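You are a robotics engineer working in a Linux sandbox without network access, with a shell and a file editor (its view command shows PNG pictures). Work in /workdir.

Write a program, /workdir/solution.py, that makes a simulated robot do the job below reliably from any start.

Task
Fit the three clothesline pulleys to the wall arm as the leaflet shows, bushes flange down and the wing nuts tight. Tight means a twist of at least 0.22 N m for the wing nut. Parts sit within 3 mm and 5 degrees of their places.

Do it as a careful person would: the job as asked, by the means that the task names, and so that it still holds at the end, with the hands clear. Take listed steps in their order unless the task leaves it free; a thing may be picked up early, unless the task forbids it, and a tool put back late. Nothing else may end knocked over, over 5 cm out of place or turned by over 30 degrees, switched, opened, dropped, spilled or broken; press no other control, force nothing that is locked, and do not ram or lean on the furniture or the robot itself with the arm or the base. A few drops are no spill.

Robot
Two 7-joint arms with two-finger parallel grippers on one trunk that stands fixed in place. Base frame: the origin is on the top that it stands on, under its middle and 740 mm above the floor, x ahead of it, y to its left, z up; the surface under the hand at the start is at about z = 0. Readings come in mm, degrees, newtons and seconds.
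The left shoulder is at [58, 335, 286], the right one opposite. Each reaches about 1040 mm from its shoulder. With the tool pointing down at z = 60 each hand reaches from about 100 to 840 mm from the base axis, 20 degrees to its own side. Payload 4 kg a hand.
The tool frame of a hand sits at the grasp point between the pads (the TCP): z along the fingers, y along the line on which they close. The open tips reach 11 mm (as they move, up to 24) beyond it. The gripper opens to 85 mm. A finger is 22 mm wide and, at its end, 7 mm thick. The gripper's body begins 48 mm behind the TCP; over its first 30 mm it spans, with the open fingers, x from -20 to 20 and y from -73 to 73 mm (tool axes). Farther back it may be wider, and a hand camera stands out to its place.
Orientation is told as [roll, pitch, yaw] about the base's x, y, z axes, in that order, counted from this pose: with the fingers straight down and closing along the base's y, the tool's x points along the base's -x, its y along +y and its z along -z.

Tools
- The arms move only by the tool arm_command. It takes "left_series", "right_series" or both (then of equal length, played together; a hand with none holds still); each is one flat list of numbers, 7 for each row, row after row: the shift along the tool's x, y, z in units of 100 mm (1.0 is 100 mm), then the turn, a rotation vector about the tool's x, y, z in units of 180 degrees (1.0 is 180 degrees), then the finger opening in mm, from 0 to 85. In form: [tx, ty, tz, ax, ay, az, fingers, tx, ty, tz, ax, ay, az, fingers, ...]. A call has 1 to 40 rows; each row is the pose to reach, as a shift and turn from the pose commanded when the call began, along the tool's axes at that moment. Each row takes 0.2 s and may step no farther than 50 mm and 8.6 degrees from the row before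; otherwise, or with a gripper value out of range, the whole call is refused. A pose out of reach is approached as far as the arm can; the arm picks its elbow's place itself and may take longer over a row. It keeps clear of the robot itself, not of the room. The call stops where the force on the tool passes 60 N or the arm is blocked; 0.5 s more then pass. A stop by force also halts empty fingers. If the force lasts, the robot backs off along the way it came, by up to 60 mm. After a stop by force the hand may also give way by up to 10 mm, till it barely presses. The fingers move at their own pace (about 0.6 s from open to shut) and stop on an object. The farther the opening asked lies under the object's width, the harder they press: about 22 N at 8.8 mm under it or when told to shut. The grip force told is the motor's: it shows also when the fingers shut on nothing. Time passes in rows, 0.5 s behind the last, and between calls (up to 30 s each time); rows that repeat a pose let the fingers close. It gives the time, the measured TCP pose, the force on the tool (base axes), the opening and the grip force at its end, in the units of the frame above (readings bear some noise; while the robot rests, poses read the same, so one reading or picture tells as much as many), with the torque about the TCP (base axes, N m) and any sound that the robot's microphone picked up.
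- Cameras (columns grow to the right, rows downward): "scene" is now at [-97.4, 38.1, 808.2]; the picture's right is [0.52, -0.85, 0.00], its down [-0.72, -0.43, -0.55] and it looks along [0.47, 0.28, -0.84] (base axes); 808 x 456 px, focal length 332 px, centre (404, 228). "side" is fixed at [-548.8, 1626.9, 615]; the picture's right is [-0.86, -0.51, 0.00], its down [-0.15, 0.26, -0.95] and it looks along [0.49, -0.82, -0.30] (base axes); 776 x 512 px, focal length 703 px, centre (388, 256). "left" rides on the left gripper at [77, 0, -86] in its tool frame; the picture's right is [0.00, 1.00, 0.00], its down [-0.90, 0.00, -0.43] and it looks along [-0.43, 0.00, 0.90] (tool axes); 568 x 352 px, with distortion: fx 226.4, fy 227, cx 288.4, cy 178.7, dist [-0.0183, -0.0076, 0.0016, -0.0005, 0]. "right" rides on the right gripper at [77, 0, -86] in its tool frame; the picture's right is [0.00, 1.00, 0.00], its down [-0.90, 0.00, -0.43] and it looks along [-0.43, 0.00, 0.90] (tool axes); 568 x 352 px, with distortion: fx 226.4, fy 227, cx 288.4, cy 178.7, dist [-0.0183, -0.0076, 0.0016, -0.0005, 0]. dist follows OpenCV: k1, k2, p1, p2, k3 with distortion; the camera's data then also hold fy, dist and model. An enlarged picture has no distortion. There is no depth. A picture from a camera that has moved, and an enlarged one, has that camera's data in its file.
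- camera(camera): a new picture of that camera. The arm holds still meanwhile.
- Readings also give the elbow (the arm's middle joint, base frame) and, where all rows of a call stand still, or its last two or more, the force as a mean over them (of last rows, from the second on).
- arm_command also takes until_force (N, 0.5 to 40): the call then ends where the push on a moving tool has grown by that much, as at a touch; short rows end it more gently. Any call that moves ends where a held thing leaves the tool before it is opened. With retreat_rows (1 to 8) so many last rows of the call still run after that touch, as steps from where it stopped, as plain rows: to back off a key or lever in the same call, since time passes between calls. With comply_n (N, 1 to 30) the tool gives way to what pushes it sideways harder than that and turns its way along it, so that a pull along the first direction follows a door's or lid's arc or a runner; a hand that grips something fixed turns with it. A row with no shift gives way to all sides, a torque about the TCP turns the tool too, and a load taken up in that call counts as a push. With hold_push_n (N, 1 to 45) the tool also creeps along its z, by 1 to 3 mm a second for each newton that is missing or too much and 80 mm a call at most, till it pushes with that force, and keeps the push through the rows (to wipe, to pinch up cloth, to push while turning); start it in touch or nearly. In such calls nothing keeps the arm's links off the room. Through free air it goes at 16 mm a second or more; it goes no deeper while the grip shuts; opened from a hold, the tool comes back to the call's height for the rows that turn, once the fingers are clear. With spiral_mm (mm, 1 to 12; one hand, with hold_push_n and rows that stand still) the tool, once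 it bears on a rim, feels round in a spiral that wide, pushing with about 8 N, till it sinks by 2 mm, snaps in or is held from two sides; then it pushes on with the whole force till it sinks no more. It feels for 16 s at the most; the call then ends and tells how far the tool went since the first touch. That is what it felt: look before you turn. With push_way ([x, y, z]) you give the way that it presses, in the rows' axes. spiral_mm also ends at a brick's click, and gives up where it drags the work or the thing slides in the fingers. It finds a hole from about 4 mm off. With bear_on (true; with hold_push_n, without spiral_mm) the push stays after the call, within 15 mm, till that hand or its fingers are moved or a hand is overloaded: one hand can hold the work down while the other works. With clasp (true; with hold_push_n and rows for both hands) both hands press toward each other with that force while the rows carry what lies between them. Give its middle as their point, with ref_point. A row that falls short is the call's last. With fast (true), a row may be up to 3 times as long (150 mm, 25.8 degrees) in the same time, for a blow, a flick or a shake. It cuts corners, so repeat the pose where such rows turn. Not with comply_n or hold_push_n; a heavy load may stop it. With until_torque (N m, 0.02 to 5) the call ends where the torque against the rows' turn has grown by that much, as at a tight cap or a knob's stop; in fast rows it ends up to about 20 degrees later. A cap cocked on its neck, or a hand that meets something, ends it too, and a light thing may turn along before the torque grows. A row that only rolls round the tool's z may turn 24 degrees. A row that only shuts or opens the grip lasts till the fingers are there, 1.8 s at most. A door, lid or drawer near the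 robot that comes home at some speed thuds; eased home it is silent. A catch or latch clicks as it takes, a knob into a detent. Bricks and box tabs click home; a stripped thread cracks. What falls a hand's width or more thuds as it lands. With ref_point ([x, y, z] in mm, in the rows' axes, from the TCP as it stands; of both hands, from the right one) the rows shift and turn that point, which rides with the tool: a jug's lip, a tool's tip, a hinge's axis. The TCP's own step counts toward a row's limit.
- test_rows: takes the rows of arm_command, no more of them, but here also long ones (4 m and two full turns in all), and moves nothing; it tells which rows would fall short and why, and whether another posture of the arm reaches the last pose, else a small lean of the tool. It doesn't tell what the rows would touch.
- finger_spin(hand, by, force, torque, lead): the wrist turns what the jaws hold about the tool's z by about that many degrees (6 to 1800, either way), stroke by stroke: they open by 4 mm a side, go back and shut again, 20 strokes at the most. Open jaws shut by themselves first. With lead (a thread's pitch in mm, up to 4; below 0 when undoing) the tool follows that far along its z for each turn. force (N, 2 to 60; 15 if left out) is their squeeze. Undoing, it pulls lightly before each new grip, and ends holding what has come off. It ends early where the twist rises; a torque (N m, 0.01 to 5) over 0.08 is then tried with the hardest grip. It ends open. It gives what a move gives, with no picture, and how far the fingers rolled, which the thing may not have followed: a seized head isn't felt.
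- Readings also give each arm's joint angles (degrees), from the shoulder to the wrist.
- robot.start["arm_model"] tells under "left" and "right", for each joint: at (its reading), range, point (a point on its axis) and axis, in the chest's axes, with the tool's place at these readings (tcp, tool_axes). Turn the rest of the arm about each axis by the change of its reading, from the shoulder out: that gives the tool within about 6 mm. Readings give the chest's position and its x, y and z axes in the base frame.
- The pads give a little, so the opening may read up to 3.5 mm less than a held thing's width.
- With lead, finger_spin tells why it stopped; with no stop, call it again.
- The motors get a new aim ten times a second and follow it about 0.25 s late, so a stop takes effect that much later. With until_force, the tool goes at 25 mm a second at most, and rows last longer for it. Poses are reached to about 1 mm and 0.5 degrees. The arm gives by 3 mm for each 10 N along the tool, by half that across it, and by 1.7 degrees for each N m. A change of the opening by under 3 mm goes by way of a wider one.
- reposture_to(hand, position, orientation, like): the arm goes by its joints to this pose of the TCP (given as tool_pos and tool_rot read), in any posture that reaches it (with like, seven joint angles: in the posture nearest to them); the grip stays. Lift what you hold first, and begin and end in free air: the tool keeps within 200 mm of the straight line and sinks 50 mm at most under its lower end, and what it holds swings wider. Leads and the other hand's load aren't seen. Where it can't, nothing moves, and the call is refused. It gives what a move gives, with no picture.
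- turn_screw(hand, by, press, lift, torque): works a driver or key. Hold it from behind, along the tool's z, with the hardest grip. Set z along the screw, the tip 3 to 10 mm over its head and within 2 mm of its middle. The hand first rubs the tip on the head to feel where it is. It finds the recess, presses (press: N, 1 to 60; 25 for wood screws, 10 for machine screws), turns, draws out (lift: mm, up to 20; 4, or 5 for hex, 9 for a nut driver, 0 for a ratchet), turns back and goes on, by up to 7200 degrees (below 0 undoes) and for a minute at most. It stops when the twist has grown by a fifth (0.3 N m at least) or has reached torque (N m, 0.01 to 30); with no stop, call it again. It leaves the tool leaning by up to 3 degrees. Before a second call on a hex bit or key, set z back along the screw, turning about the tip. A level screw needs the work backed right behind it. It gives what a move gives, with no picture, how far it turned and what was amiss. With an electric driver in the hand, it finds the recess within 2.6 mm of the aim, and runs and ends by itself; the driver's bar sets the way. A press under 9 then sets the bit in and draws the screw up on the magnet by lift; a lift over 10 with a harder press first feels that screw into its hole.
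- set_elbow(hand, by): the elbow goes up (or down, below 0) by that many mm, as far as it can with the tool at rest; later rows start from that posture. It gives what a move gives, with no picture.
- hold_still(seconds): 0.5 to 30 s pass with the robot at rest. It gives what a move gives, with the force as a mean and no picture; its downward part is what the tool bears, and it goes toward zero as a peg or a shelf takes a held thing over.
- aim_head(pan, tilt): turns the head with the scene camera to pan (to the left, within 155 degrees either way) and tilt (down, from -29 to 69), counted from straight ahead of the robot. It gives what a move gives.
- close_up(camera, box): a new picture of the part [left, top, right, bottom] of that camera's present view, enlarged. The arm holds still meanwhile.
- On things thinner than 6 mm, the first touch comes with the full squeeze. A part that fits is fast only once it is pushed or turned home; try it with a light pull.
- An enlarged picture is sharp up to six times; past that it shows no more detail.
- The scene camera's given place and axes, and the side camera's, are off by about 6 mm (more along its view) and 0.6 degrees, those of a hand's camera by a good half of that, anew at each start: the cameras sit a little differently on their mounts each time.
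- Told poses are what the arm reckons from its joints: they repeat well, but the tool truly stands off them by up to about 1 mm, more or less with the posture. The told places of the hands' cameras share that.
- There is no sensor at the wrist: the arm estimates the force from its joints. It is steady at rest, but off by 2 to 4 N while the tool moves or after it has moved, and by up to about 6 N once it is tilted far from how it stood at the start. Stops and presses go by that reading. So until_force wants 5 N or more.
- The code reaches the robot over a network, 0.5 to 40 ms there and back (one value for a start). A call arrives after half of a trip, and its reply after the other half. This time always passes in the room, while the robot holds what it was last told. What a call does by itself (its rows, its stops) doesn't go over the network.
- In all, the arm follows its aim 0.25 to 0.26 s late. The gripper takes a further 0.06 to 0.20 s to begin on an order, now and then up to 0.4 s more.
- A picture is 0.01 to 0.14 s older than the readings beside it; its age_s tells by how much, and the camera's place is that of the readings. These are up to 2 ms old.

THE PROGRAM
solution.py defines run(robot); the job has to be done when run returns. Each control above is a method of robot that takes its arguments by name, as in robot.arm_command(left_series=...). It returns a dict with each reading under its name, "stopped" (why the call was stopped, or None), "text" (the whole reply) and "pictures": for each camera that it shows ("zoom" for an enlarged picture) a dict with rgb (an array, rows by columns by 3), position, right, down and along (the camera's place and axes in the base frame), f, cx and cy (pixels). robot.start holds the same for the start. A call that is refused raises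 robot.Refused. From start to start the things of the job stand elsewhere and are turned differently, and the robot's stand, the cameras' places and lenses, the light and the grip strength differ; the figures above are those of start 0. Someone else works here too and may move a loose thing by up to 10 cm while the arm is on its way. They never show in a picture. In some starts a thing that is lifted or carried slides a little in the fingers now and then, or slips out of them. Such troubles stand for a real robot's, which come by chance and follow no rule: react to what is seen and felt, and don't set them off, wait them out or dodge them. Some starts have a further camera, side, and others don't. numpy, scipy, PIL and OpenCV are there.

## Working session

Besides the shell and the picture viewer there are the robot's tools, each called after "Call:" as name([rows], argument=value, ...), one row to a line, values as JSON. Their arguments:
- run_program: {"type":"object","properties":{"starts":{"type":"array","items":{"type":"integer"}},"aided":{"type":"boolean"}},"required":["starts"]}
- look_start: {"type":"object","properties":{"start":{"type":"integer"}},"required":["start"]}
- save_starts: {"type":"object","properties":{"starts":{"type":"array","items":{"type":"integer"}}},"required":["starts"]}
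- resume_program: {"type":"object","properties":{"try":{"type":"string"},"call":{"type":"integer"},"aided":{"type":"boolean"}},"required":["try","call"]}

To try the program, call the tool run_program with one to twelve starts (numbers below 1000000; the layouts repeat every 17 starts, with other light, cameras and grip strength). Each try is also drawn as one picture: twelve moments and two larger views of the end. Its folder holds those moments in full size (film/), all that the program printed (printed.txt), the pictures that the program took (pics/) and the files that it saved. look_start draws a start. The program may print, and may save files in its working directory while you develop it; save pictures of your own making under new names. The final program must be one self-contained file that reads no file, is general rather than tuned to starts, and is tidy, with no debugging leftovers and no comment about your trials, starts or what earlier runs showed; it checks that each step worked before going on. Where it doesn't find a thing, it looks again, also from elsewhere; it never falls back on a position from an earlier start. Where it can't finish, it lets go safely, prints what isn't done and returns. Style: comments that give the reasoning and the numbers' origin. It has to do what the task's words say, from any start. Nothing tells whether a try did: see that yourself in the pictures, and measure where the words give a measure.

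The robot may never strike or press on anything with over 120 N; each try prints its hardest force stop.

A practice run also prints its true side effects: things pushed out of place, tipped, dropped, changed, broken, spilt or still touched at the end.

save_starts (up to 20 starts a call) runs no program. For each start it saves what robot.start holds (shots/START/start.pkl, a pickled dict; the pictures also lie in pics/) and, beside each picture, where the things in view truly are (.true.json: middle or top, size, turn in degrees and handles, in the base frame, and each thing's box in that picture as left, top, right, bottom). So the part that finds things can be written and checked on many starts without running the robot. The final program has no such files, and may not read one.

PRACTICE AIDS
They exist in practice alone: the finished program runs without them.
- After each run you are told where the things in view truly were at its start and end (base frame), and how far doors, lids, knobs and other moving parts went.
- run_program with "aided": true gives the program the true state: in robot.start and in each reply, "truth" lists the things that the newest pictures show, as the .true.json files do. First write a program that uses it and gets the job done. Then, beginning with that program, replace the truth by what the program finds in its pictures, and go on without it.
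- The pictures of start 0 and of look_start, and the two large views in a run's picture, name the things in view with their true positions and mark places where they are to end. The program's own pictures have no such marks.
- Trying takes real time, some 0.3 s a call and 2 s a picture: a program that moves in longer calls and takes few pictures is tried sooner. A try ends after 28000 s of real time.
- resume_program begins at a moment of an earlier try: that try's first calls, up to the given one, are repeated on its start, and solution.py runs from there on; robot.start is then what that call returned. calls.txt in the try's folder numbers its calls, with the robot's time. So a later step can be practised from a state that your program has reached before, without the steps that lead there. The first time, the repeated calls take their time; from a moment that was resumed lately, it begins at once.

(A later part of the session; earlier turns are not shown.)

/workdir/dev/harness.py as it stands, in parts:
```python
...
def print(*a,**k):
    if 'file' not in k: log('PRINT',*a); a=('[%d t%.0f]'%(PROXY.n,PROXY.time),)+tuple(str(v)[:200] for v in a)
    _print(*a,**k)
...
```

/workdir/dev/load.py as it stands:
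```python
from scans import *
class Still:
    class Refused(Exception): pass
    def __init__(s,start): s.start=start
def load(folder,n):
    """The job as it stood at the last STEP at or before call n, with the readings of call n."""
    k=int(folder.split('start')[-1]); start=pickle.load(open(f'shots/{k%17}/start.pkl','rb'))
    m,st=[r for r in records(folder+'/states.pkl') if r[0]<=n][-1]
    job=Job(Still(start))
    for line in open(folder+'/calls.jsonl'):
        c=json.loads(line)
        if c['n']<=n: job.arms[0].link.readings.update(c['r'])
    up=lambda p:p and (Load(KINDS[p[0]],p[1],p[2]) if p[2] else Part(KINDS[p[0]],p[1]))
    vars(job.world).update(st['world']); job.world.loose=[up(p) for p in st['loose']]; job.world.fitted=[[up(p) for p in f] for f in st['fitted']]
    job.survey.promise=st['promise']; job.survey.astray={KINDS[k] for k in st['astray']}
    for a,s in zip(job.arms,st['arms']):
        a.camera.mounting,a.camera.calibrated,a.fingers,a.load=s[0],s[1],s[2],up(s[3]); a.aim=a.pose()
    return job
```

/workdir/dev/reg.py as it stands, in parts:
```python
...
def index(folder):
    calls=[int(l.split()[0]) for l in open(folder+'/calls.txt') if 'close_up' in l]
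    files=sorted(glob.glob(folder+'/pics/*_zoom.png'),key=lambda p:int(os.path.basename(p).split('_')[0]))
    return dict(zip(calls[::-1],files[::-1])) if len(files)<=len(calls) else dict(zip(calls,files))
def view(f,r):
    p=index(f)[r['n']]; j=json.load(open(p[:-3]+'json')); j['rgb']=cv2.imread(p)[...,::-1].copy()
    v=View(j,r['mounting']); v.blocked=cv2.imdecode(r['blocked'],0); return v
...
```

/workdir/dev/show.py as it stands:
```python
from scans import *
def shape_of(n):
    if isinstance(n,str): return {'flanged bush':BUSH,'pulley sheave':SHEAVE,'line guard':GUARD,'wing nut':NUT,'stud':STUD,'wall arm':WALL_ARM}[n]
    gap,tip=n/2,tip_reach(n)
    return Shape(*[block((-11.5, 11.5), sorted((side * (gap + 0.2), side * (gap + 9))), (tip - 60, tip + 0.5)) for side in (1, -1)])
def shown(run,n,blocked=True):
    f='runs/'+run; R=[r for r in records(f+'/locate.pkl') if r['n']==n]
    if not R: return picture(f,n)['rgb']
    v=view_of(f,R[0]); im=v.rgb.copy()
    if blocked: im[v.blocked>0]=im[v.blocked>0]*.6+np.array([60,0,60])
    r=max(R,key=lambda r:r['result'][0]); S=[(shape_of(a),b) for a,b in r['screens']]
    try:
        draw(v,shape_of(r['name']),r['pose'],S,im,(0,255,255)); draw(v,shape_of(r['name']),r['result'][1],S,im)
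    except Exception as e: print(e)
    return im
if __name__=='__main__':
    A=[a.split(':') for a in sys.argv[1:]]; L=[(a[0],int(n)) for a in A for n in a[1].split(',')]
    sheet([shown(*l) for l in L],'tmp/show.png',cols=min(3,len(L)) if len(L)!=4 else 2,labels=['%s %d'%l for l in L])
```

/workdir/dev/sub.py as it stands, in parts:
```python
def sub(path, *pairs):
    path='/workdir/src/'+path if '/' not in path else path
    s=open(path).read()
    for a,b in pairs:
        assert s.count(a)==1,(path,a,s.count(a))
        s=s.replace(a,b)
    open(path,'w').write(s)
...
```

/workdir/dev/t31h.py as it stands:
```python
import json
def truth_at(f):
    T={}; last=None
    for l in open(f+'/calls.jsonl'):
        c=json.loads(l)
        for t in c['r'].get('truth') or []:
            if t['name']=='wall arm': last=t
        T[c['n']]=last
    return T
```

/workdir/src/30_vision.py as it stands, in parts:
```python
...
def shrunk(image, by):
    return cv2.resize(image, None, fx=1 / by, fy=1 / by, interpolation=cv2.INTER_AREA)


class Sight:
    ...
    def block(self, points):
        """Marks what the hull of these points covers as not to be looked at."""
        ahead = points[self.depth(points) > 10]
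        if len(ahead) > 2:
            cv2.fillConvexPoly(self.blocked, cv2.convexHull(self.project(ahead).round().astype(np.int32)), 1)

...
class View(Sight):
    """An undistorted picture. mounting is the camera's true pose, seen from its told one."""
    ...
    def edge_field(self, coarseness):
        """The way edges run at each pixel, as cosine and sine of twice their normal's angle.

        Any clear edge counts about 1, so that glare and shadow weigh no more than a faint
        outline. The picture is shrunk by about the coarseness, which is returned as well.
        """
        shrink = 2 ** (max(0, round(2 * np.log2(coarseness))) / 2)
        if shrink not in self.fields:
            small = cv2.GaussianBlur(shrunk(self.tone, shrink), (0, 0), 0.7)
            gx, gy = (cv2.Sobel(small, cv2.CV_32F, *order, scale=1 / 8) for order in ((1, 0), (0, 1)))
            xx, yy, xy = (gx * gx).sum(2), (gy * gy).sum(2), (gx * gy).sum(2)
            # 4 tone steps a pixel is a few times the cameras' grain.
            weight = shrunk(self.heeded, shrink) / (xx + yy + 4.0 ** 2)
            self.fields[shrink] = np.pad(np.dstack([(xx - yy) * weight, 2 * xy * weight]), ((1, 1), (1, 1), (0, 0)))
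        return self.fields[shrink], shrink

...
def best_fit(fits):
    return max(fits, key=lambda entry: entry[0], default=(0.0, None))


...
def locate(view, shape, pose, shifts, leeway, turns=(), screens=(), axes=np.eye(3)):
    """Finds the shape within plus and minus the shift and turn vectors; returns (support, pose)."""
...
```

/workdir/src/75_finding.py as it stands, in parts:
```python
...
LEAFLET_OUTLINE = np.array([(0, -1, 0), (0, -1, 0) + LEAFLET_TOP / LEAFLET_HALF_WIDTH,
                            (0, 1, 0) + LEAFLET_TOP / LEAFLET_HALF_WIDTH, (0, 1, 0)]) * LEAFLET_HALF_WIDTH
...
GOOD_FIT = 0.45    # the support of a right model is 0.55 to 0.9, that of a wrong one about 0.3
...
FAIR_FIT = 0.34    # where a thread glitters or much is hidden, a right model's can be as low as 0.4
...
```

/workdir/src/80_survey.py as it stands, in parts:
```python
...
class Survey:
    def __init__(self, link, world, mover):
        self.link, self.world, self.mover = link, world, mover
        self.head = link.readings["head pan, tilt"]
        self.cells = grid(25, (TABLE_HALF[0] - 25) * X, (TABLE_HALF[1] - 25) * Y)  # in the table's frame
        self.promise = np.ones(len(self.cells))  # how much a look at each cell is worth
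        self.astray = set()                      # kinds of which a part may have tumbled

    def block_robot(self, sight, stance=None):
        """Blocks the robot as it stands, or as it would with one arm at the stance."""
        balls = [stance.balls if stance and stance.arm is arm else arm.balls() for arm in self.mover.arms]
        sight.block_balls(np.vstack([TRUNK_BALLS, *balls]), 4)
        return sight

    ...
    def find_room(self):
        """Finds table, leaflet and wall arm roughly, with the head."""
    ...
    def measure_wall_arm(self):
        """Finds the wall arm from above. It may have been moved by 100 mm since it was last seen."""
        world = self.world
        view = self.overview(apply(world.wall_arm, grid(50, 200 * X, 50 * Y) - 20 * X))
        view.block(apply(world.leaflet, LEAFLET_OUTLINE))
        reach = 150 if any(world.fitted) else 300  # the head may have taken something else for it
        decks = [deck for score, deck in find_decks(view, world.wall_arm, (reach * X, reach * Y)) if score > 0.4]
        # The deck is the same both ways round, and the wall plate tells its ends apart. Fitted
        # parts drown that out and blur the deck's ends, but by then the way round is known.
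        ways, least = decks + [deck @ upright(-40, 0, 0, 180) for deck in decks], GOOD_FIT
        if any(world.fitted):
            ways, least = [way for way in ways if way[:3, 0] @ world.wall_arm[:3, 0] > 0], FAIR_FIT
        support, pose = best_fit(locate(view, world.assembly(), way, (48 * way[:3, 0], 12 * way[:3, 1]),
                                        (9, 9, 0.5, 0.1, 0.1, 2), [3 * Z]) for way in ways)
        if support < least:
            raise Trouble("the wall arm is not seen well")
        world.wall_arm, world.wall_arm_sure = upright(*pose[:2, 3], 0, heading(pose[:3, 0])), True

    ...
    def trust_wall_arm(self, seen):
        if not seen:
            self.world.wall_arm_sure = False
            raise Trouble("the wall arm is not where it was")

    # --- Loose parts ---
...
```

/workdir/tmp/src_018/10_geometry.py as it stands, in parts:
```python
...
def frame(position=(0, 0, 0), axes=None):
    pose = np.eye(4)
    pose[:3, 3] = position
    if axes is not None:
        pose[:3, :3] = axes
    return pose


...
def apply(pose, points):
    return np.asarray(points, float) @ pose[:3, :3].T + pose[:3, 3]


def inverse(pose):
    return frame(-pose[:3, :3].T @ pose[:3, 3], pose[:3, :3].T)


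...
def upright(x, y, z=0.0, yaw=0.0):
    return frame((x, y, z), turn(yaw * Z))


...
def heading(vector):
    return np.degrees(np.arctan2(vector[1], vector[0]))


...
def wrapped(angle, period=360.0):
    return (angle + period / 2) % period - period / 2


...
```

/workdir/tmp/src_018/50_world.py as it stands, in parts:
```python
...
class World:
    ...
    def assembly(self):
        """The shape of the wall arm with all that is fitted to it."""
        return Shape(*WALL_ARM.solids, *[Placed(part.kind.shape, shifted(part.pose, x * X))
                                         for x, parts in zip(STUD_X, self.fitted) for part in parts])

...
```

```bash
cd /workdir && cat dev/t32.py; echo ------; cat dev/t33.py; echo -----; cat dev/harness.py; echo ----; cat dev/lg.sh; cat dev/tw.py
```

```text
from reg import *
from load import load
from t31h import truth_at
import types
for f in sorted(glob.glob(sys.argv[1])):
    R=[r for r in records(f+'/locate.pkl') if r['name']=='wall arm' and len(r['shifts'])==2 and r['n'] in index(f)]
    T=truth_at(f); seen=set(); out=[]
    for r in R:
        if r['n'] in seen or not T[r['n']]: continue
        seen.add(r['n']); v=view(f,r); t=T[r['n']]; true=upright(*t['centre'][:2],0,t['yaw'])@frame((22.5,0,0))
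        job=load(f,r['n']-1); job.survey.overview=lambda p:v; t0=time.time()
        try:
            job.survey.measure_wall_arm(); d=inverse(true)@job.world.wall_arm; out.append('%d:%.0f,%.0f,%.1f'%(r['n'],*d[:2,3],heading(d[:3,0])))
        except Trouble: out.append('%d:FAIL'%r['n'])
    print(f[5:],' '.join(out),'%.1fs'%(time.time()-t0),flush=True)
------
from reg import *
from load import load
from t31h import truth_at
# support of the right pose against the best wrong one, bare wall arm
variants={'plain':(0,0),'studs':(1,0),'heed':(0,1),'both':(1,1)}
res=[]
for f in sorted(glob.glob('runs/01[679]_*')):
    R=[r for r in records(f+'/locate.pkl') if r['name']=='wall arm' and len(r['shifts'])==2 and r['n'] in index(f) and r['n']<45]
    T=truth_at(f); seen=set()
    for r in R:
        if r['n'] in seen or not T[r['n']]: continue
        seen.add(r['n']); t=T[r['n']]; true=upright(*t['centre'][:2],0,t['yaw'])@frame((22.5,0,0)); out=[]
        for k,(studs,heed) in variants.items():
            v=view(f,r)
            if heed: v.heeded=np.float32(1-cv2.dilate(v.blocked,np.ones((7,7))))
            shape=Shape(*WALL_ARM.solids,*[Placed(STUD,frame(x*X)) for x in STUD_X*studs])
            right=wrong=0
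            for flip in (np.eye(4),upright(-40,0,0,180)):
                for dx in (-40,-20,0,20,40):
                    way=true@flip@frame(dx*X)
                    s,p=locate(v,shape,way,(24*way[:3,0],12*way[:3,1]),(9,9,.5,.1,.1,2))
                    d=inverse(true)@p
                    if abs(d[0,3])<11 and d[0,0]>0: right=max(right,s)
                    else: wrong=max(wrong,s)
            out+=[right,wrong]
        res.append(out); print(f[5:],r['n'],np.round(out,2),flush=True)
res=np.array(res); m=res[:,::2]-res[:,1::2]; print(list(variants),'min margin',m.min(0),'p10',np.percentile(m,10,0),'min right',res[:,::2].min(0),'max wrong',res[:,1::2].max(0))
-----


# ======== development harness ========
import json, time, traceback, pickle, sys
np.set_printoptions(suppress=True, precision=2, linewidth=200)
_LOG = []
_T0 = time.time()
def six(T): return np.r_[T[:3,3],Rotation.from_matrix(T[:3,:3]).as_euler('xyz',degrees=True)].round(2)
def log(*a):
    with open('log.txt','a') as f: print(*a,file=f)
class Proxy:
    def __init__(s,robot): s._r=robot; s.start=robot.start; s.Refused=robot.Refused; s.n=0; s.truth=robot.start.get('truth'); s.time=0
    def __getattr__(s,name):
        def call(**k):
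            t=time.time()
            try: r=getattr(s._r,name)(**k)
            except s.Refused as e:
                log('   REFUSED',name,{a:b for a,b in k.items() if 'series' not in a},e); raise
            s.n+=1; s.time=r.get('time_s',s.time)
            h=k.get('hand') or ('left' if 'left_series' in k else 'right' if 'right_series' in k else None)
            if r.get('truth') is not None: s.truth=r['truth']
            rec={a:b for a,b in r.items() if a not in('pictures','text')}
            with open('calls.jsonl','a') as f: print(json.dumps(dict(n=s.n,name=name,args=k,r=rec),default=lambda o:np.asarray(o).tolist()),file=f)
            if h:
                extra={a:b for a,b in r.items() if a not in('text','truth','pictures','stopped','time_s') and not a.startswith(('left_','right_','chest','head'))}
                log('   %d t%.0f'%(s.n,s.time),name[:6],h[0],len(k.get(h+'_series',[]))//7,{a:b for a,b in k.items() if a.startswith(('until','hold','spiral'))} or '',r[h+'_tool_pos'],r[h+'_tool_rot'],'F',r[h+'_ft_force'],'T',r[h+'_torque'][2],'op',r[h+'_opening'],'q',np.round(r[h+'_joint angles']).astype(int),r['stopped'] or '',extra or '')
            elif name!='hold_still': log('   %d t%.0f'%(s.n,s.time),name,k)
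            return r
        return call
NAMES={'bush':'flanged bush','sheave':'pulley sheave','guard':'line guard','wing nut':'wing nut'}
SHAPE_NAME={id(BUSH):'flanged bush',id(SHEAVE):'pulley sheave',id(GUARD):'line guard',id(NUT):'wing nut',id(STUD):'stud',id(WALL_ARM):'wall arm'}
def true_near(name,p):
    c=[t for t in (PROXY.truth or []) if t['name']==name]
    if not c: return ''
    t=min(c,key=lambda t:length(np.array(t['centre'][:2])-p[:2])); return 'true %s z%s yaw %s tilt %s'%(t['centre'][:2],t['foot_top_z'][0],t['yaw'],t['tilt'])
_locate=locate
def locate(view,shape,pose,shifts,leeway,turns=(),screens=(),axes=np.eye(3)):
    t=time.process_time(); s,p=_locate(view,shape,pose,shifts,leeway,turns,screens,axes); name=SHAPE_NAME.get(id(shape),'wall arm')
    c=apply(p,[-22.5,0,0]) if name=='wall arm' else p[:3,3]
    if leeway is not LEANING: log('  locate',name,'%.2f'%s,np.r_[c,six(p)[3:]].round(1),'moved',(p-pose)[:3,3].round(1),true_near('wall arm' if name=='stud' else name,c),'%.1fs'%(time.process_time()-t))
    if leeway is LEANING: return s,p
    with open('locate.pkl','ab') as f:
        pickle.dump(dict(n=PROXY.n,name=name,pose=pose,shifts=shifts,leeway=leeway,turns=turns,axes=axes,result=(s,p),mounting=inverse(view.told)@view.pose,blocked=cv2.imencode('.png',view.blocked)[1],
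            screens=[(SHAPE_NAME.get(id(a)) or 2*abs(a.solids[0].outline[:,0]).min()-.4,b) for a,b in screens]),f)
    return s,p
def short(v):
    if isinstance(v,Arm): return v.hand
    if isinstance(v,Load): return 'load(w%d lean %.0f)'%(v.width,180-tilt(v.pose))
    if isinstance(v,Part): return '%s%s tilt %.0f'%(v.kind.name,six(v.pose)[[0,1,2,5]].round(),tilt(v.pose))
    if isinstance(v,Kind): return v.name
    if isinstance(v,Stance): return 'stance(%s %s q%s cost %.1f)'%(v.arm.hand,six(v.pose).round(),v.joints.round(),v.cost)
    if isinstance(v,np.ndarray): return str(six(v)) if v.shape==(4,4) else 'arr%s'%(v.shape,)
    if isinstance(v,list) and v and isinstance(v[0],Stance): return '%d stances'%len(v)
    if isinstance(v,(tuple,list)): return '('+', '.join(map(short,v[:5]))+')'
    if isinstance(v,float): return '%.2f'%v
    return '' if callable(v) or isinstance(v,Sight) else str(v)
def trace(owner,names):
    for name in names.split():
        f=getattr(owner,name) if owner else globals()[name]
        def g(*a,f=f,name=name,**k):
            if owner: log(name.upper(),*[short(v) for v in a[1:]])
            t=time.process_time(); r=f(*a,**k)
            if r is not None or not owner: log(' ',name,'->',short(r),'%.1fs'%(time.process_time()-t))
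            return r
        if owner: setattr(owner,name,g)
        else: globals()[name]=g
trace(Job,'pick put_down mount tighten rescue check_stud twist'); trace(Mover,'travel make_room'); trace(Planner,'pairing best_shift')
trace(Survey,'find_room measure_leaflet measure_wall_arm scan search calibrate refit_load inspect_stud lose')
trace(None,'find_table find_leaflet find_decks identify find_leaning')
_print=print
def print(*a,**k):
    if 'file' not in k: log('PRINT',*a); a=('[%d t%.0f]'%(PROXY.n,PROXY.time),)+tuple(str(v)[:200] for v in a)
    _print(*a,**k)
def state(job):
    w=job.world; pk=lambda p:p and (KINDS.index(p.kind),p.pose,getattr(p,'width',0))
    return dict(world={k:v for k,v in vars(w).items() if k not in('loose','fitted')},loose=[pk(p) for p in w.loose],fitted=[[pk(p) for p in f] for f in w.fitted],promise=job.survey.promise.copy(),astray=[KINDS.index(k) for k in job.survey.astray],
        arms=[(a.camera.mounting,a.camera.calibrated,a.fingers,pk(a.load),a.camera.on_hand,a.camera.first.f,a.camera.first.centre,a.camera.first.size) for a in job.arms])
_next=Job.next_step
def next_step(job):
    log('STEP at call',PROXY.n,'real %.0f cpu %.0f'%(time.time()-_T0,time.process_time()),[len(f) for f in job.world.fitted],[a.camera.mounting[:3,3].round(1) for a in job.arms],'loose',len(job.world.loose))
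    with open('states.pkl','ab') as f: pickle.dump((PROXY.n,state(job)),f)
    if STOP(job): return None
    return _next(job)
Job.next_step=next_step
STOP=lambda job:False
_run=run
def run(robot):
    global PROXY
    PROXY=Proxy(robot)
    try: _run(PROXY)
    except Exception: log(traceback.format_exc()); print(traceback.format_exc()[-600:][:200]); _print(traceback.format_exc()[-500:])
    print('end real %.0f cpu %.0f'%(time.time()-_T0,time.process_time()))
_contrasts=contrasts
def contrasts(view,table):
    if view.f<300:
        with open('scans.pkl','ab') as f: pickle.dump(dict(n=PROXY.n,mounting=inverse(view.told)@view.pose,blocked=cv2.imencode('.png',view.blocked)[1],table=table,truth=PROXY.truth),f)
    return _contrasts(view,table)
_likeliest=likeliest
def likeliest(view,contrast,kind,area,half):
    r=_likeliest(view,contrast,kind,area,half)
    if r[0]>.2: log('  clue',kind.name,'%.2f'%r[0],r[1][:2].round())
    return r
----
#!/bin/bash
# lg.sh run from to : log between call numbers
awk -v a=$2 -v b=$3 '/^   [0-9]+ t/{n=$1} n>=a && n<=b' /workdir/runs/$1/log.txt | sed 's/ q \[[^]]*\]//; s/arm_co //; s/{"[a-z]* joints allow[^}]*}//; s/stopped in row/STOP/; s/([a-z]* hand): the//; s/.until_force.: 9.0/f/; s/.until_torque.: 0.25/t/; s/  */ /g; s/, /,/g' | grep -v "close_up\|kinds_by" | cut -c1-${4:-170}
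import sys,json,re
f='runs/'+sys.argv[1]; L=open(f+'/log.txt').read().split('\n'); out=None
for l in L:
    if l.startswith('TIGHTEN'): print(l)
    if l.startswith('TWIST'): out=[]
    m=re.match(r'\s+(\d+) t\d+ arm_co (\w) (\d+) (.*?)\[.*?\] \[.*?, .*?, (.*?)\] F \[.*?, .*?, (.*?)\] T (\S+) op (\S+)',l)
    if m and out is not None:
        big='torque' in m[4]
        if not out: out.append('#'+m[1]+m[2])
        out.append(('<%s%s ' %(round(float(m[5])),'S' if 'stopped' in l else '') if big or len(out)==1 else '')+m[7]+('/%.0f'%float(m[6]) if big or len(out)<4 else ''))
    if 'twist ->' in l: print('  ',' '.join(out if len(out)<26 else out[:14]+['..']+out[-10:]),l[10:-5]); out=None
```

View /workdir/start0/pics/000_scene.png

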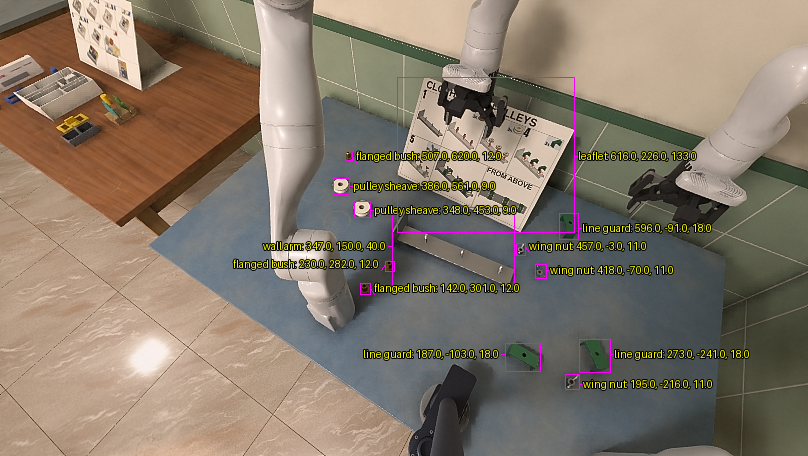

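```bash
cd /workdir && cp -r src tmp/src_019b && python3 - <<'E'
import sys; sys.path.insert(0,'dev')
from sub import *
sub('src/80_survey.py',
("""        ways, least = decks + [deck @ upright(-40, 0, 0, 180) for deck in decks], GOOD_FIT
        if any(world.fitted):
            ways, least = [way for way in ways if way[:3, 0] @ world.wall_arm[:3, 0] > 0], FAIR_FIT
        support, pose = best_fit(locate(view, world.assembly(), way, (48 * way[:3, 0], 12 * way[:3, 1]),
                                        (9, 9, 0.5, 0.1, 0.1, 2), [3 * Z]) for way in ways)
""","""        ways, least, turns = decks + [deck @ upright(-40, 0, 0, 180) for deck in decks], GOOD_FIT, []
        if any(world.fitted):
            ways, least, turns = [way for way in ways if way[:3, 0] @ world.wall_arm[:3, 0] > 0], FAIR_FIT, [3 * Z]
        support, pose = best_fit(locate(view, world.assembly(), way, (48 * way[:3, 0], 12 * way[:3, 1]),
                                        (9, 9, 0.5, 0.1, 0.1, 2), turns) for way in ways)
"""),
("""        view.block(apply(world.leaflet, LEAFLET_OUTLINE))
        reach =""","""        view.block(apply(world.leaflet, LEAFLET_OUTLINE))
        self.vantage = self.mover.last
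        reach ="""),
("""        self.astray = set()                      # kinds of which a part may have tumbled
""","""        self.astray = set()                      # kinds of which a part may have tumbled
        self.vantage = None                      # the stance from which the wall arm was last measured
"""),
("""        if not seen:
            self.world.wall_arm_sure = False
""","""        if not seen:
            self.world.wall_arm_sure = False
            self.mover.shunned.append(self.vantage)  # that view may have misled
"""))
sub('src/30_vision.py',
("weight = shrunk(self.heeded, shrink) / (xx + yy + 4.0 ** 2)","weight = shrunk(self.heeded * (1 - self.blocked), shrink) / (xx + yy + 4.0 ** 2)"))
E
dev/mk.sh; cat dev/reg.py | head -40; (time python3 dev/t32.py 'runs/019_*') > tmp/t32a.txt 2>&1 & (python3 dev/t32.py 'runs/01[67]_*' > tmp/t32b.txt 2>&1); wait; cat tmp/t32a.txt tmp/t32b.txt
```

```text
from show import *
import functools
@functools.lru_cache(None)
def index(folder):
    calls=[int(l.split()[0]) for l in open(folder+'/calls.txt') if 'close_up' in l]
    files=sorted(glob.glob(folder+'/pics/*_zoom.png'),key=lambda p:int(os.path.basename(p).split('_')[0]))
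    return dict(zip(calls[::-1],files[::-1])) if len(files)<=len(calls) else dict(zip(calls,files))
def view(f,r):
    p=index(f)[r['n']]; j=json.load(open(p[:-3]+'json')); j['rgb']=cv2.imread(p)[...,::-1].copy()
    v=View(j,r['mounting']); v.blocked=cv2.imdecode(r['blocked'],0); return v
def cases(pattern,names=None):
    for f in sorted(glob.glob(pattern)):
        if not os.path.exists(f+'/locate.pkl'): continue
        for r in records(f+'/locate.pkl'):
            if r['n'] in index(f) and (names is None or r['name'] in names): yield f,r
def rerun(f,r,fn):
    return fn(view(f,r),shape_of(r['name']),r['pose'],r['shifts'],r['leeway'],r['turns'],[(shape_of(a),b) for a,b in r['screens']],r['axes'])
019_start19 15:1,-1,0.3 412:0,2,0.1 561:-2,1,0.6 8.6s
019_start20 14:-7,8,0.3 17:-3,8,0.3 399:-1,1,-0.3 532:-4,1,0.3 4.4s
019_start21 16:-4,0,0.1 272:-1,-2,-0.1 415:-2,-1,0.1 549:-2,-0,0.4 8.4s
019_start22 14:-3,-1,-0.0 17:-3,1,-0.1 20:3,4,-0.0 23:3,3,-0.0 26:2,5,-0.0 29:2,5,-0.1 32:1,4,-0.0 35:3,4,-0.0 38:3,3,-0.0 41:-0,4,-0.1 316:0,2,0.0 512:-0,1,-0.3 669:0,1,-0.6 6.8s
019_start24 15:-1,-3,0.4 383:-1,-0,-0.0 536:-0,-0,-0.0 7.6s
019_start25 14:1,-1,-0.7 410:0,-1,-0.1 545:1,-2,-0.2 8.0s
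019_start27 14:3,2,0.5 283:0,0,0.0 416:1,-1,-0.3 565:1,-0,0.4 7.9s
019_start28 14:1,-2,-0.8 113:0,-1,-0.8 424:1,-0,0.1 566:1,-1,-0.5 7.6s
019_start30 14:-1,-5,-0.1 422:-1,-2,-0.3 560:-0,-2,-0.4 7.7s
019_start31 16:-2,-0,-0.5 405:-0,2,-0.6 549:1,-0,-0.4 7.5s
019_start32 14:-3,2,-0.5 491:3,0,0.3 654:3,0,-0.0 7.4s
019_start33 16:-0,2,-0.4 443:0,2,0.0 579:0,2,0.0 7.7s

real	3m41.173s
user	3m38.287s
sys	0m1.295s
016_start10 14:-1,1,0.4 89:-1,2,0.7 298:0,-2,0.2 442:-1,-2,-0.2 596:-1,-2,0.3 8.2s
016_start13 14:-1,-0,-0.1 137:1,2,-0.0 452:1,1,-0.3 619:1,0,0.1 622:1,1,0.1 629:1,1,0.1 638:1,2,0.0 645:1,3,0.1 653:1,3,0.2 662:1,4,0.1 669:1,4,-0.0 684:-2,2,0.2 691:-1,1,0.0 698:-1,2,-0.0 729:-3,-2,0.1 743:2,1,0.7 751:3,-1,0.6 759:2,-1,0.3 799:-2,-1,0.7 7.0s
016_start15 30:-8,-0,-0.9 449:-1,-0,0.8 740:1,2,-0.1 744:-1,-0,-0.1 749:-0,2,-0.0 763:-0,-3,-1.1 778:-0,-3,-1.2 816:-1,-2,-1.0 833:1,-1,0.8 836:1,-0,0.8 870:-1,-2,-0.2 878:-1,-2,-0.1 7.8s
016_start4 16:4,3,-0.3 91:-1,2,0.2 271:-2,3,0.2 315:2,1,0.2 369:0,3,0.8 379:0,4,0.7 382:-0,3,0.8 577:4,1,0.8 942:-0,2,0.0 7.8s
016_start5 14:-8,0,-0.1 133:-1,2,-0.0 257:-3,1,179.9 307:-4,-0,-0.2 334:-3,-0,-0.2 362:-4,-0,-0.2 401:-3,-0,-0.2 436:-3,1,0.0 473:-3,1,0.0 501:-4,-0,-0.2 526:-3,1,0.0 551:-3,1,0.0 577:-2,1,0.0 602:-3,1,0.0 629:-3,-0,-0.2 663:-4,-0,-0.2 696:-3,1,0.0 1.9s
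016_start9 14:1,-1,0.4 411:1,1,-0.4 551:-1,-0,-0.3 8.3s
017_start0 16:-1,-3,0.1 1.2s
017_start1 14:0,-7,-0.1 1.3s
017_start11 14:4,2,-0.6 660:0,-2,-0.7 668:1,1,-0.7 675:1,1,-0.6 682:1,1,-0.5 698:-0,-1,-0.5 716:-1,-1,-0.5 8.0s
017_start12 14:0,-2,0.3 1.2s
017_start13 14:-1,1,-0.1 455:2,2,0.0 468:1,2,-0.2 482:2,2,0.0 502:1,-1,-0.1 513:0,2,-0.2 533:2,2,0.0 550:-2,0,-0.1 577:-2,1,-0.1 597:-2,1,-0.1 625:3,-2,0.4 642:3,-2,0.4 4.5s
017_start14 15:4,-2,-0.6 165:0,-1,-0.5 197:0,-1,-0.6 0.8s
017_start16 14:2,-3,-0.4 1.1s
017_start3 14:2,-3,0.3 17:3,-3,0.3 717:-0,-1,0.2 726:-0,-1,0.2 7.7s
017_start5 14:-8,0,-0.1 1.1s
017_start6 16:-3,1,-0.1 1.1s
017_start7 15:-2,-1,-0.0 1.0s
017_start8 15:1,5,-0.6 1.0s
```

```bash
cd /workdir && cat dev/load.py; echo -----; cat dev/fake.py | head -80; echo ----; head -30 runs/019_start22/log.txt | cut -c1-200; ls runs/019_start22; ls runs/019_start22/pics | head
```

```text
from scans import *
class Still:
    class Refused(Exception): pass
    def __init__(s,start): s.start=start
def load(folder,n):
    """The job as it stood at the last STEP at or before call n, with the readings of call n."""
    k=int(folder.split('start')[-1]); start=pickle.load(open(f'shots/{k%17}/start.pkl','rb'))
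    m,st=[r for r in records(folder+'/states.pkl') if r[0]<=n][-1]
    job=Job(Still(start))
    for line in open(folder+'/calls.jsonl'):
        c=json.loads(line)
        if c['n']<=n: job.arms[0].link.readings.update(c['r'])
    up=lambda p:p and (Load(KINDS[p[0]],p[1],p[2]) if p[2] else Part(KINDS[p[0]],p[1]))
    vars(job.world).update(st['world']); job.world.loose=[up(p) for p in st['loose']]; job.world.fitted=[[up(p) for p in f] for f in st['fitted']]
    job.survey.promise=st['promise']; job.survey.astray={KINDS[k] for k in st['astray']}
    for a,s in zip(job.arms,st['arms']):
        a.camera.mounting,a.camera.calibrated,a.fingers,a.load=s[0],s[1],s[2],up(s[3]); a.aim=a.pose()
    return job
-----
__name__='x'
exec(open('/workdir/dev/lay.py').read())
class Fake:
    class Refused(Exception): pass
    def __init__(s,k):
        s.start=pickle.load(open(f'/workdir/shots/{k}/start.pkl','rb')); s.r={a:b for a,b in s.start.items() if a!='pictures'}; s.t=0; s.n=0; s.width=0; s.sw={}
    def T(s,h): return frame(s.r[h+'_tool_pos'],Rotation.from_euler('xyz',s.r[h+'_tool_rot'],degrees=True).as_matrix()@FINGERS_DOWN)
    def set(s,h,T,q):
        s.r[h+'_tool_pos']=T[:3,3]; s.r[h+'_tool_rot']=Rotation.from_matrix(T[:3,:3]@FINGERS_DOWN).as_euler('xyz',degrees=True); s.r[h+'_joint angles']=q; s.r[h+'_elbow']=arm_at(h,q[None])[0][0]
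    def hold_still(s,seconds): s.t+=seconds; return s.r
    def reposture_to(s,hand,position,orientation,like):
        q=np.array(like); s.t+=.7+abs(q-s.r[hand+'_joint angles']).max()/20; s.n+=1; s.set(hand,arm_at(hand,q[None])[1][0],q); return s.r
    def arm_command(s,**k):
        h='left' if 'left_series' in k else 'right'; rows=np.array(k[h+'_series']).reshape(-1,7); assert len(rows)<=40; l=rows[-1]; s.t+=.5+.2*len(rows)
        T=s.T(h)@frame(l[:3]*100,turn(l[3:6]*180)); Q=np.vstack([joints_for(h,T[None],w) for w in(0,-30,30)])
        q0=np.array(s.r[h+'_joint angles']); s.set(h,T,Q[abs(Q-q0)[:,:6].max(1).argmin()]); s.r[h+'_opening']=max(l[6],s.width-1); return s.r
def dry(k,tumble=None):
    rb=Fake(k); job=Job(rb); w=job.world; T=things(k); out=[]
    w.loose=[part_of(t) for t in T if t['name'] in NAMES]
    for p in w.loose:
        if not p.kind.period: p.pose=upright(*p.pose[:2,3])
    w.wall_arm=arm_of([t for t in T if t['name']=='wall arm'][0]); w.leaflet=leaf_of([t for t in T if t['name']=='leaflet'][0]); w.doubt=HAND_ERROR; w.wall_arm_sure=True
    sv=job.survey; v=sv.block_robot(View(rb.start['pictures']['scene'])); w.table=find_table([v])[1]
    for a in job.arms: a.camera.calibrated=True; a.move(shifted(a.aim,Z*(372-a.aim[2,3])))
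    if tumble: tumble(w)
    for name in 'scan search refit_wall_arm refit_load refit_loose follow_nut'.split(): setattr(sv,name,lambda *a:None)
    sv.find_on_stud=lambda arm,i,part,*a:part.pose
    def mw(): w.wall_arm_sure=True
    sv.measure_wall_arm=mw
    def wrap(o,name,before=None,after=None):
        f=getattr(o,name)
        def g(*a):
            if before: before(*a)
            r=f(*a)
            if after: after(r,*a)
            return r
        setattr(o,name,g)
    wrap(job,'pick',lambda way,part:(setattr(rb,'width',way.load.width),out.append('%s%s%s%s'%(part.kind.name[0],way.arm.hand[0].upper(),round(180-tilt(way.load.pose)) or '','' if part.stands() else '@%d'%tilt(part.pose)))))
    wrap(job,'put_down',None,lambda *a:out.append('>'))
    wrap(job.mover,'make_room',lambda *a:out.append('.'))
    last=[0]
    def bs(r):
        if r.any(): rb.width=54; last[0]=r; out.append('SHIFT%s'%r[:2])
    wrap(job.planner,'best_shift',None,bs)
    def sw(r):
        if r: w.wall_arm=shifted(w.wall_arm,last[0])
    wrap(job,'shift_wall_arm',None,sw)
    def tighten(i):
        if job.shift_wall_arm(): return
        rb.width=0; st=job.mover.travel(job.planner.turning_stances(job.arms,i)); w.tight.add(i); out.append('T%s(%.0f)'%(st.arm.hand[0].upper(),st.cost))
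    job.tighten=tighten
    t=time.time(); job.work()
    for a in job.arms: job.withdraw(a)
    print(k,'robot %.0f s, cpu %.0f'%(rb.t,time.time()-t),'OK' if len(w.tight)==3 else 'FAIL',' '.join(out).replace(' >','>').replace(' .','.'),flush=True); return job
if sys.argv[0].endswith('fake.py'):
    for k in (map(int,sys.argv[1:]) if sys.argv[1:] else range(17)): dry(k)
----
STEP at call 0 real 0 cpu 1 [0, 0, 0] [array([0., 0., 0.]), array([0., 0., 0.])] loose 0
FIND_ROOM
   1 t1 arm_co l 2  [426.1, 172.4, 372.3] [-0.1, -0.1, 0.0] F [0.2, -0.1, -0.2] T -0.1 op 85.2 q [  2  14 -28  81   6  87 151]  {"left joints allow a turn about the tool's z of": [30.0, -340.0]}
   2 t2 arm_co r 1  [414.0, -200.9, 372.2] [0.1, -0.1, -0.1] F [1.0, -2.1, -1.6] T -0.13 op 85.2 q [-27  18 -64  84  16  88 144]  {"right joints allow a turn about the tool's z of": [330.0, -70.0]}
   3 t3 aim_head {'pan': -34.4, 'tilt': 64.2}
   4 t3 close_up {'camera': 'scene', 'box': [0, 0, 808, 456]}
   5 t6 aim_head {'pan': 65.6, 'tilt': 64.2}
   6 t6 close_up {'camera': 'scene', 'box': [0, 0, 808, 456]}
   7 t7 aim_head {'pan': 15.6, 'tilt': 64.2}
   8 t7 close_up {'camera': 'scene', 'box': [0, 0, 808, 456]}
  find_table -> (0.5032635, [280. 160.   0.   0.   0.   0.]) 0.2s
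  find_leaflet -> (0.8589176, [460.   104.     0.     0.     0.     5.62]) 0.7s
  find_deck -> (0.838112, [196.  173.5   0.    0.    0.   -8.5]) 2.6s
STEP at call 8 real 19 cpu 4 [0, 0, 0] [array([0., 0., 0.]), array([0., 0., 0.])] loose 0
MEASURE_LEAFLET
TRAVEL 231 stances 
   9 t16 repost l 0  [449.5, 148.2, 379.7] [0.0, 0.2, 35.0] F [0.7, -0.4, 0.7] T -0.08 op 85.2 q [ 23  16  -2  74   0  90 120]  
  travel -> stance(left [ 450.  148.  380. -180.    0. -145.] q[ 25.  16.   0.  74.  -0.  90. 120.] cost 127.7) 0.0s
   11 t17 close_up {'camera': 'left', 'box': [0, 0, 568, 352]}
  find_leaflet -> (0.81859636, [461.5   98.     0.     0.     0.     5.62]) 0.1s
STEP at call 11 real 34 cpu 7 [0, 0, 0] [array([0., 0., 0.]), array([0., 0., 0.])] loose 0
MEASURE_WALL_ARM
TRAVEL 327 stances 
   12 t23 repost l 0  [313.4, 212.1, 380.1] [0.1, 0.2, 94.9] F [1.7, -0.2, 0.5] T -0.04 op 85.2 q [24 -5  0 98  0 87 61]  
  travel -> stance(left [314. 212. 380. 180.   0. -85.] q[25. -5.  0. 98. -0. 87. 60.] cost 111.4) 0.0s
   14 t24 close_up {'camera': 'left', 'box': [0, 0, 568, 352]}
  find_deck -> (0.3082511, [341.14 137.35   0.     0.     0.   -22.  ]) 0.2s
  locate wall arm 0.08 [316.8 139.2  -0.   -0.    0.  -21.2] moved [-3.3 -6.3 -0. ] true [186.0, 176.0] z0.0 yaw 172.0 tilt 0 0.1s
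  locate wall arm 0.15 [318.2 144.8   0.1   0.    0.  158.7] moved [-6.8  0.7  0.1] true [186.0, 176.0] z0.0 yaw 172.0 tilt 0 0.1s
PRINT Trying anew: the wall arm is not seen well.
calls.jsonl
calls.txt
film
film.png
locate.pkl
log.txt
pics
printed.txt
scans.pkl
solution.py
states.pkl
000_left.json
000_left.png
000_right.json
000_right.png
000_scene.json
000_scene.png
000_side.json
000_side.png
004_zoom.json
004_zoom.png
```

```bash
cd /workdir && cat > dev/t34.py <<'E'
from reg import *
from load import load
from t31h import truth_at
# replays find_room on the head pictures of earlier runs
for f in sorted(glob.glob(sys.argv[1])):
    I=index(f); calls=[json.loads(l) for l in open(f+'/calls.jsonl')]
    ns=[c['n'] for c in calls if c['name']=='close_up' and c['args']['camera']=='scene'][:3]
    if not all(n in I for n in ns): print(f,'no pictures'); continue
    job=load(f,ns[0]); it=iter(ns)
    def head_view(pan):
        p=I[next(it)]; j=json.load(open(p[:-3]+'json')); j['rgb']=cv2.imread(p)[...,::-1].copy()
        return job.survey.block_robot(View(j))
    job.survey.head_view=head_view
    for a in job.arms: a.move=lambda *a,**k:None
    t=truth_at(f)[15]; true=upright(*t['centre'][:2],0,t['yaw'])@frame((22.5,0,0)); t0=time.time()
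    try:
        job.survey.find_room(); d=inverse(true)@job.world.wall_arm; c=apply(d,[-20,0,0])-(-20,0,0)
        print(f[5:],c[:2].round(),round(wrapped(heading(d[:3,0]),180),1),'%.1fs'%(time.time()-t0),flush=True)
    except Trouble as e: print(f[5:],'FAIL',flush=True)
E
python3 dev/t34.py 'runs/019_*' > tmp/a.txt 2>&1 & python3 dev/t34.py 'runs/01[67]_*' > tmp/b.txt 2>&1; wait; cat tmp/a.txt tmp/b.txt
```

```text
019_start19 [-4. -0.] -1.5 3.7s
019_start20 [10.  5.] 2.0 3.7s
019_start21 [-17.  -0.] -1.0 3.7s
019_start22 [ 8. -2.] 1.0 3.7s
019_start24 [ 3. 11.] 2.0 3.6s
019_start25 [-9. -9.] -1.5 3.9s
019_start27 [-12.  -6.] -1.0 3.9s
019_start28 [ 7. -2.] -0.5 3.9s
019_start30 [-3. -1.] -1.0 3.8s
019_start31 [2. 3.] -1.5 3.6s
019_start32 [ 6. 12.] 0.0 3.6s
019_start33 [18.  6.] 0.5 3.5s
016_start10 [-0. -7.] 1.0 3.7s
016_start13 [0. 7.] -0.5 3.6s
016_start15 [ 5. -8.] 0.0 3.7s
016_start4 [-23. -16.] -1.0 3.6s
016_start5 [ 9. -0.] 0.0 3.7s
016_start9 [ 4. 17.] -0.5 3.9s
017_start0 [ 2. -6.] -1.0 3.6s
017_start1 [11.  6.] -1.5 3.9s
017_start11 [-7.  4.] -1.5 3.7s
017_start12 [ 9. -3.] 0.5 3.8s
017_start13 [0. 6.] -1.0 3.9s
017_start14 [-9.  8.] 0.0 3.7s
017_start16 [ 5. -3.] -0.5 3.4s
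017_start3 [ 6. -4.] 1.0 3.4s
017_start5 [ 9. -0.] 0.0 3.6s
017_start6 [-6. -2.] -1.5 3.5s
017_start7 [27. 17.] 0.0 3.3s
017_start8 [-3. -1.] -1.5 3.6s
```

```bash
cd /workdir && for r in runs/019_*; do echo -n "$r: "; grep "twist ->" $r/log.txt | sed 's/.*(\(.*\)).*/\1/' | awk -F', ' '{ if ($2>0.4) printf "%s[%s/%s] ", m, $1,$2; if ($2>0.4) m=""; else if ($2>0.15||$2<-0.15) m=m sprintf("%s ",$2) } END{print ""}'; done; grep -n "PRINT\|BEST_SHIFT\|best_shift ->" runs/019_start21/log.txt | head -40
```

```text
runs/019_start19: [159.45/0.84] -0.16 [50.30/0.58] 0.17 [58.07/0.59] 
runs/019_start20: [76.08/0.62] [176.38/0.53] [173.87/0.88] 
runs/019_start21: 0.21 0.25 [43.73/0.48] 0.20 [118.63/0.69] 0.16 0.38 [41.54/0.67] 
runs/019_start22: [51.89/0.62] [128.29/0.45] 0.22 [47.26/0.51] 
runs/019_start24: [52.08/0.59] [181.78/0.48] -0.18 [65.94/0.58] 
runs/019_start25: -0.17 0.18 0.20 [105.98/0.51] [132.88/0.81] [54.17/0.78] 
runs/019_start27: [180.72/0.62] [93.42/0.70] -0.17 [77.00/0.59] 
runs/019_start28: [84.04/0.50] 0.16 0.16 [61.34/0.65] [94.43/0.84] 
runs/019_start30: [58.66/0.62] [52.38/0.48] [142.28/0.60] 
runs/019_start31: 0.17 [65.00/0.49] [92.38/0.57] [179.81/0.46] 
runs/019_start32: [67.61/0.55] [76.51/0.44] [77.95/0.57] 
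runs/019_start33: [61.36/0.58] [158.30/0.70] [75.94/0.75] 
466:PRINT Trying anew: the fingers did not close on the guard.
522:BEST_SHIFT
523:  best_shift -> arr(3,) 2.3s
544:BEST_SHIFT
545:  best_shift -> arr(3,) 0.0s
586:BEST_SHIFT
587:  best_shift -> arr(3,) 0.0s
744:BEST_SHIFT
745:  best_shift -> arr(3,) 0.0s
792:BEST_SHIFT
793:  best_shift -> arr(3,) 0.0s
936:BEST_SHIFT
937:  best_shift -> arr(3,) 0.0s
956:PRINT Trying anew: no posture with a free way to it reaches the place.
959:BEST_SHIFT
960:  best_shift -> arr(3,) 0.0s
1002:BEST_SHIFT
1003:  best_shift -> arr(3,) 0.0s
1154:PRINT All three pulleys are fitted and tight.
1155:PRINT end real 2150 cpu 141
```

```bash
cd /workdir && cat > dev/t35.py <<'E'
import sys,json,glob,numpy as np
# where the wall arm truly was, whenever it moved by 2 mm or 1 degree
for f in sorted(glob.glob(sys.argv[1])):
    last=None; out=[]
    for l in open(f+'/calls.jsonl'):
        c=json.loads(l)
        for t in c['r'].get('truth') or []:
            if t['name']=='wall arm':
                p=np.r_[t['centre'][:2],t['yaw']]
                if last is None: first=last=p; out.append(str(p))
                elif np.hypot(*(p-last)[:2])>float(sys.argv[2]) or abs((p-last+180)[2]%360-180)>2: out.append('%d:%s'%(c['n'],(p-first).round().astype(int))); last=p
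                end=p
    print(f[5:],' '.join(out),'END',(end-first).round())
E
python3 dev/t35.py 'runs/019_*' 3
```

```text
019_start19 [304. 167. -89.] 368:[ 3 -1  1] 533:[ 6 -2  0] 640:[10 -2  2] 680:[13 -1  3] END [13. -1.  3.]
019_start20 [228. 127.  -5.] 318:[-1 -3 -1] 382:[-2 -6 -1] 500:[ -2 -10  -3] END [ -3. -11.  -3.]
019_start21 [330. 335. 131.] 267:[31 10  0] 333:[33  7  0] 365:[35  4  0] 381:[38  3  0] 455:[41  1  0] 487:[44 -1  0] 519:[47 -3  0] 588:[50 -5 -1] 620:[53 -6 -1] 652:[56 -8 -2] 686:[ 59 -10  -2] END [ 59. -10.  -2.]
019_start22 [186. 176. 172.] 311:[-10 -42  -1] END [ -9. -40.  -1.]
019_start24 [335. 270.  -2.] 611:[1 4 1] 659:[1 8 3] END [1. 8. 3.]
019_start25 [327.  61. -88.] 358:[-1  3  0] 528:[-1  7  0] END [-2.  8. -1.]
019_start27 [325. 285. 178.] 277:[  0 -39   1] 650:[ -4 -38   0] END [ -6. -36.   1.]
019_start28 [375. 105. 102.] 401:[ 3  2 -1] END [ 6.  2. -2.]
019_start30 [283. 130. -89.] 328:[-2  3  0] 389:[-1  6  0] 507:[-2  9  0] 648:[-2 13  0] 701:[-2 17  0] END [-2. 17.  0.]
019_start31 [173. 121. -88.] 335:[3 1 0] 383:[6 4 1] 605:[8 7 1] END [10.  8.  2.]
019_start32 [ 179.  195. -169.] 367:[-3 -1  0] 720:[-6  0  0] END [-6.  0.  0.]
019_start33 [ 337.  263. -178.] END [-1.  1. -1.]
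```

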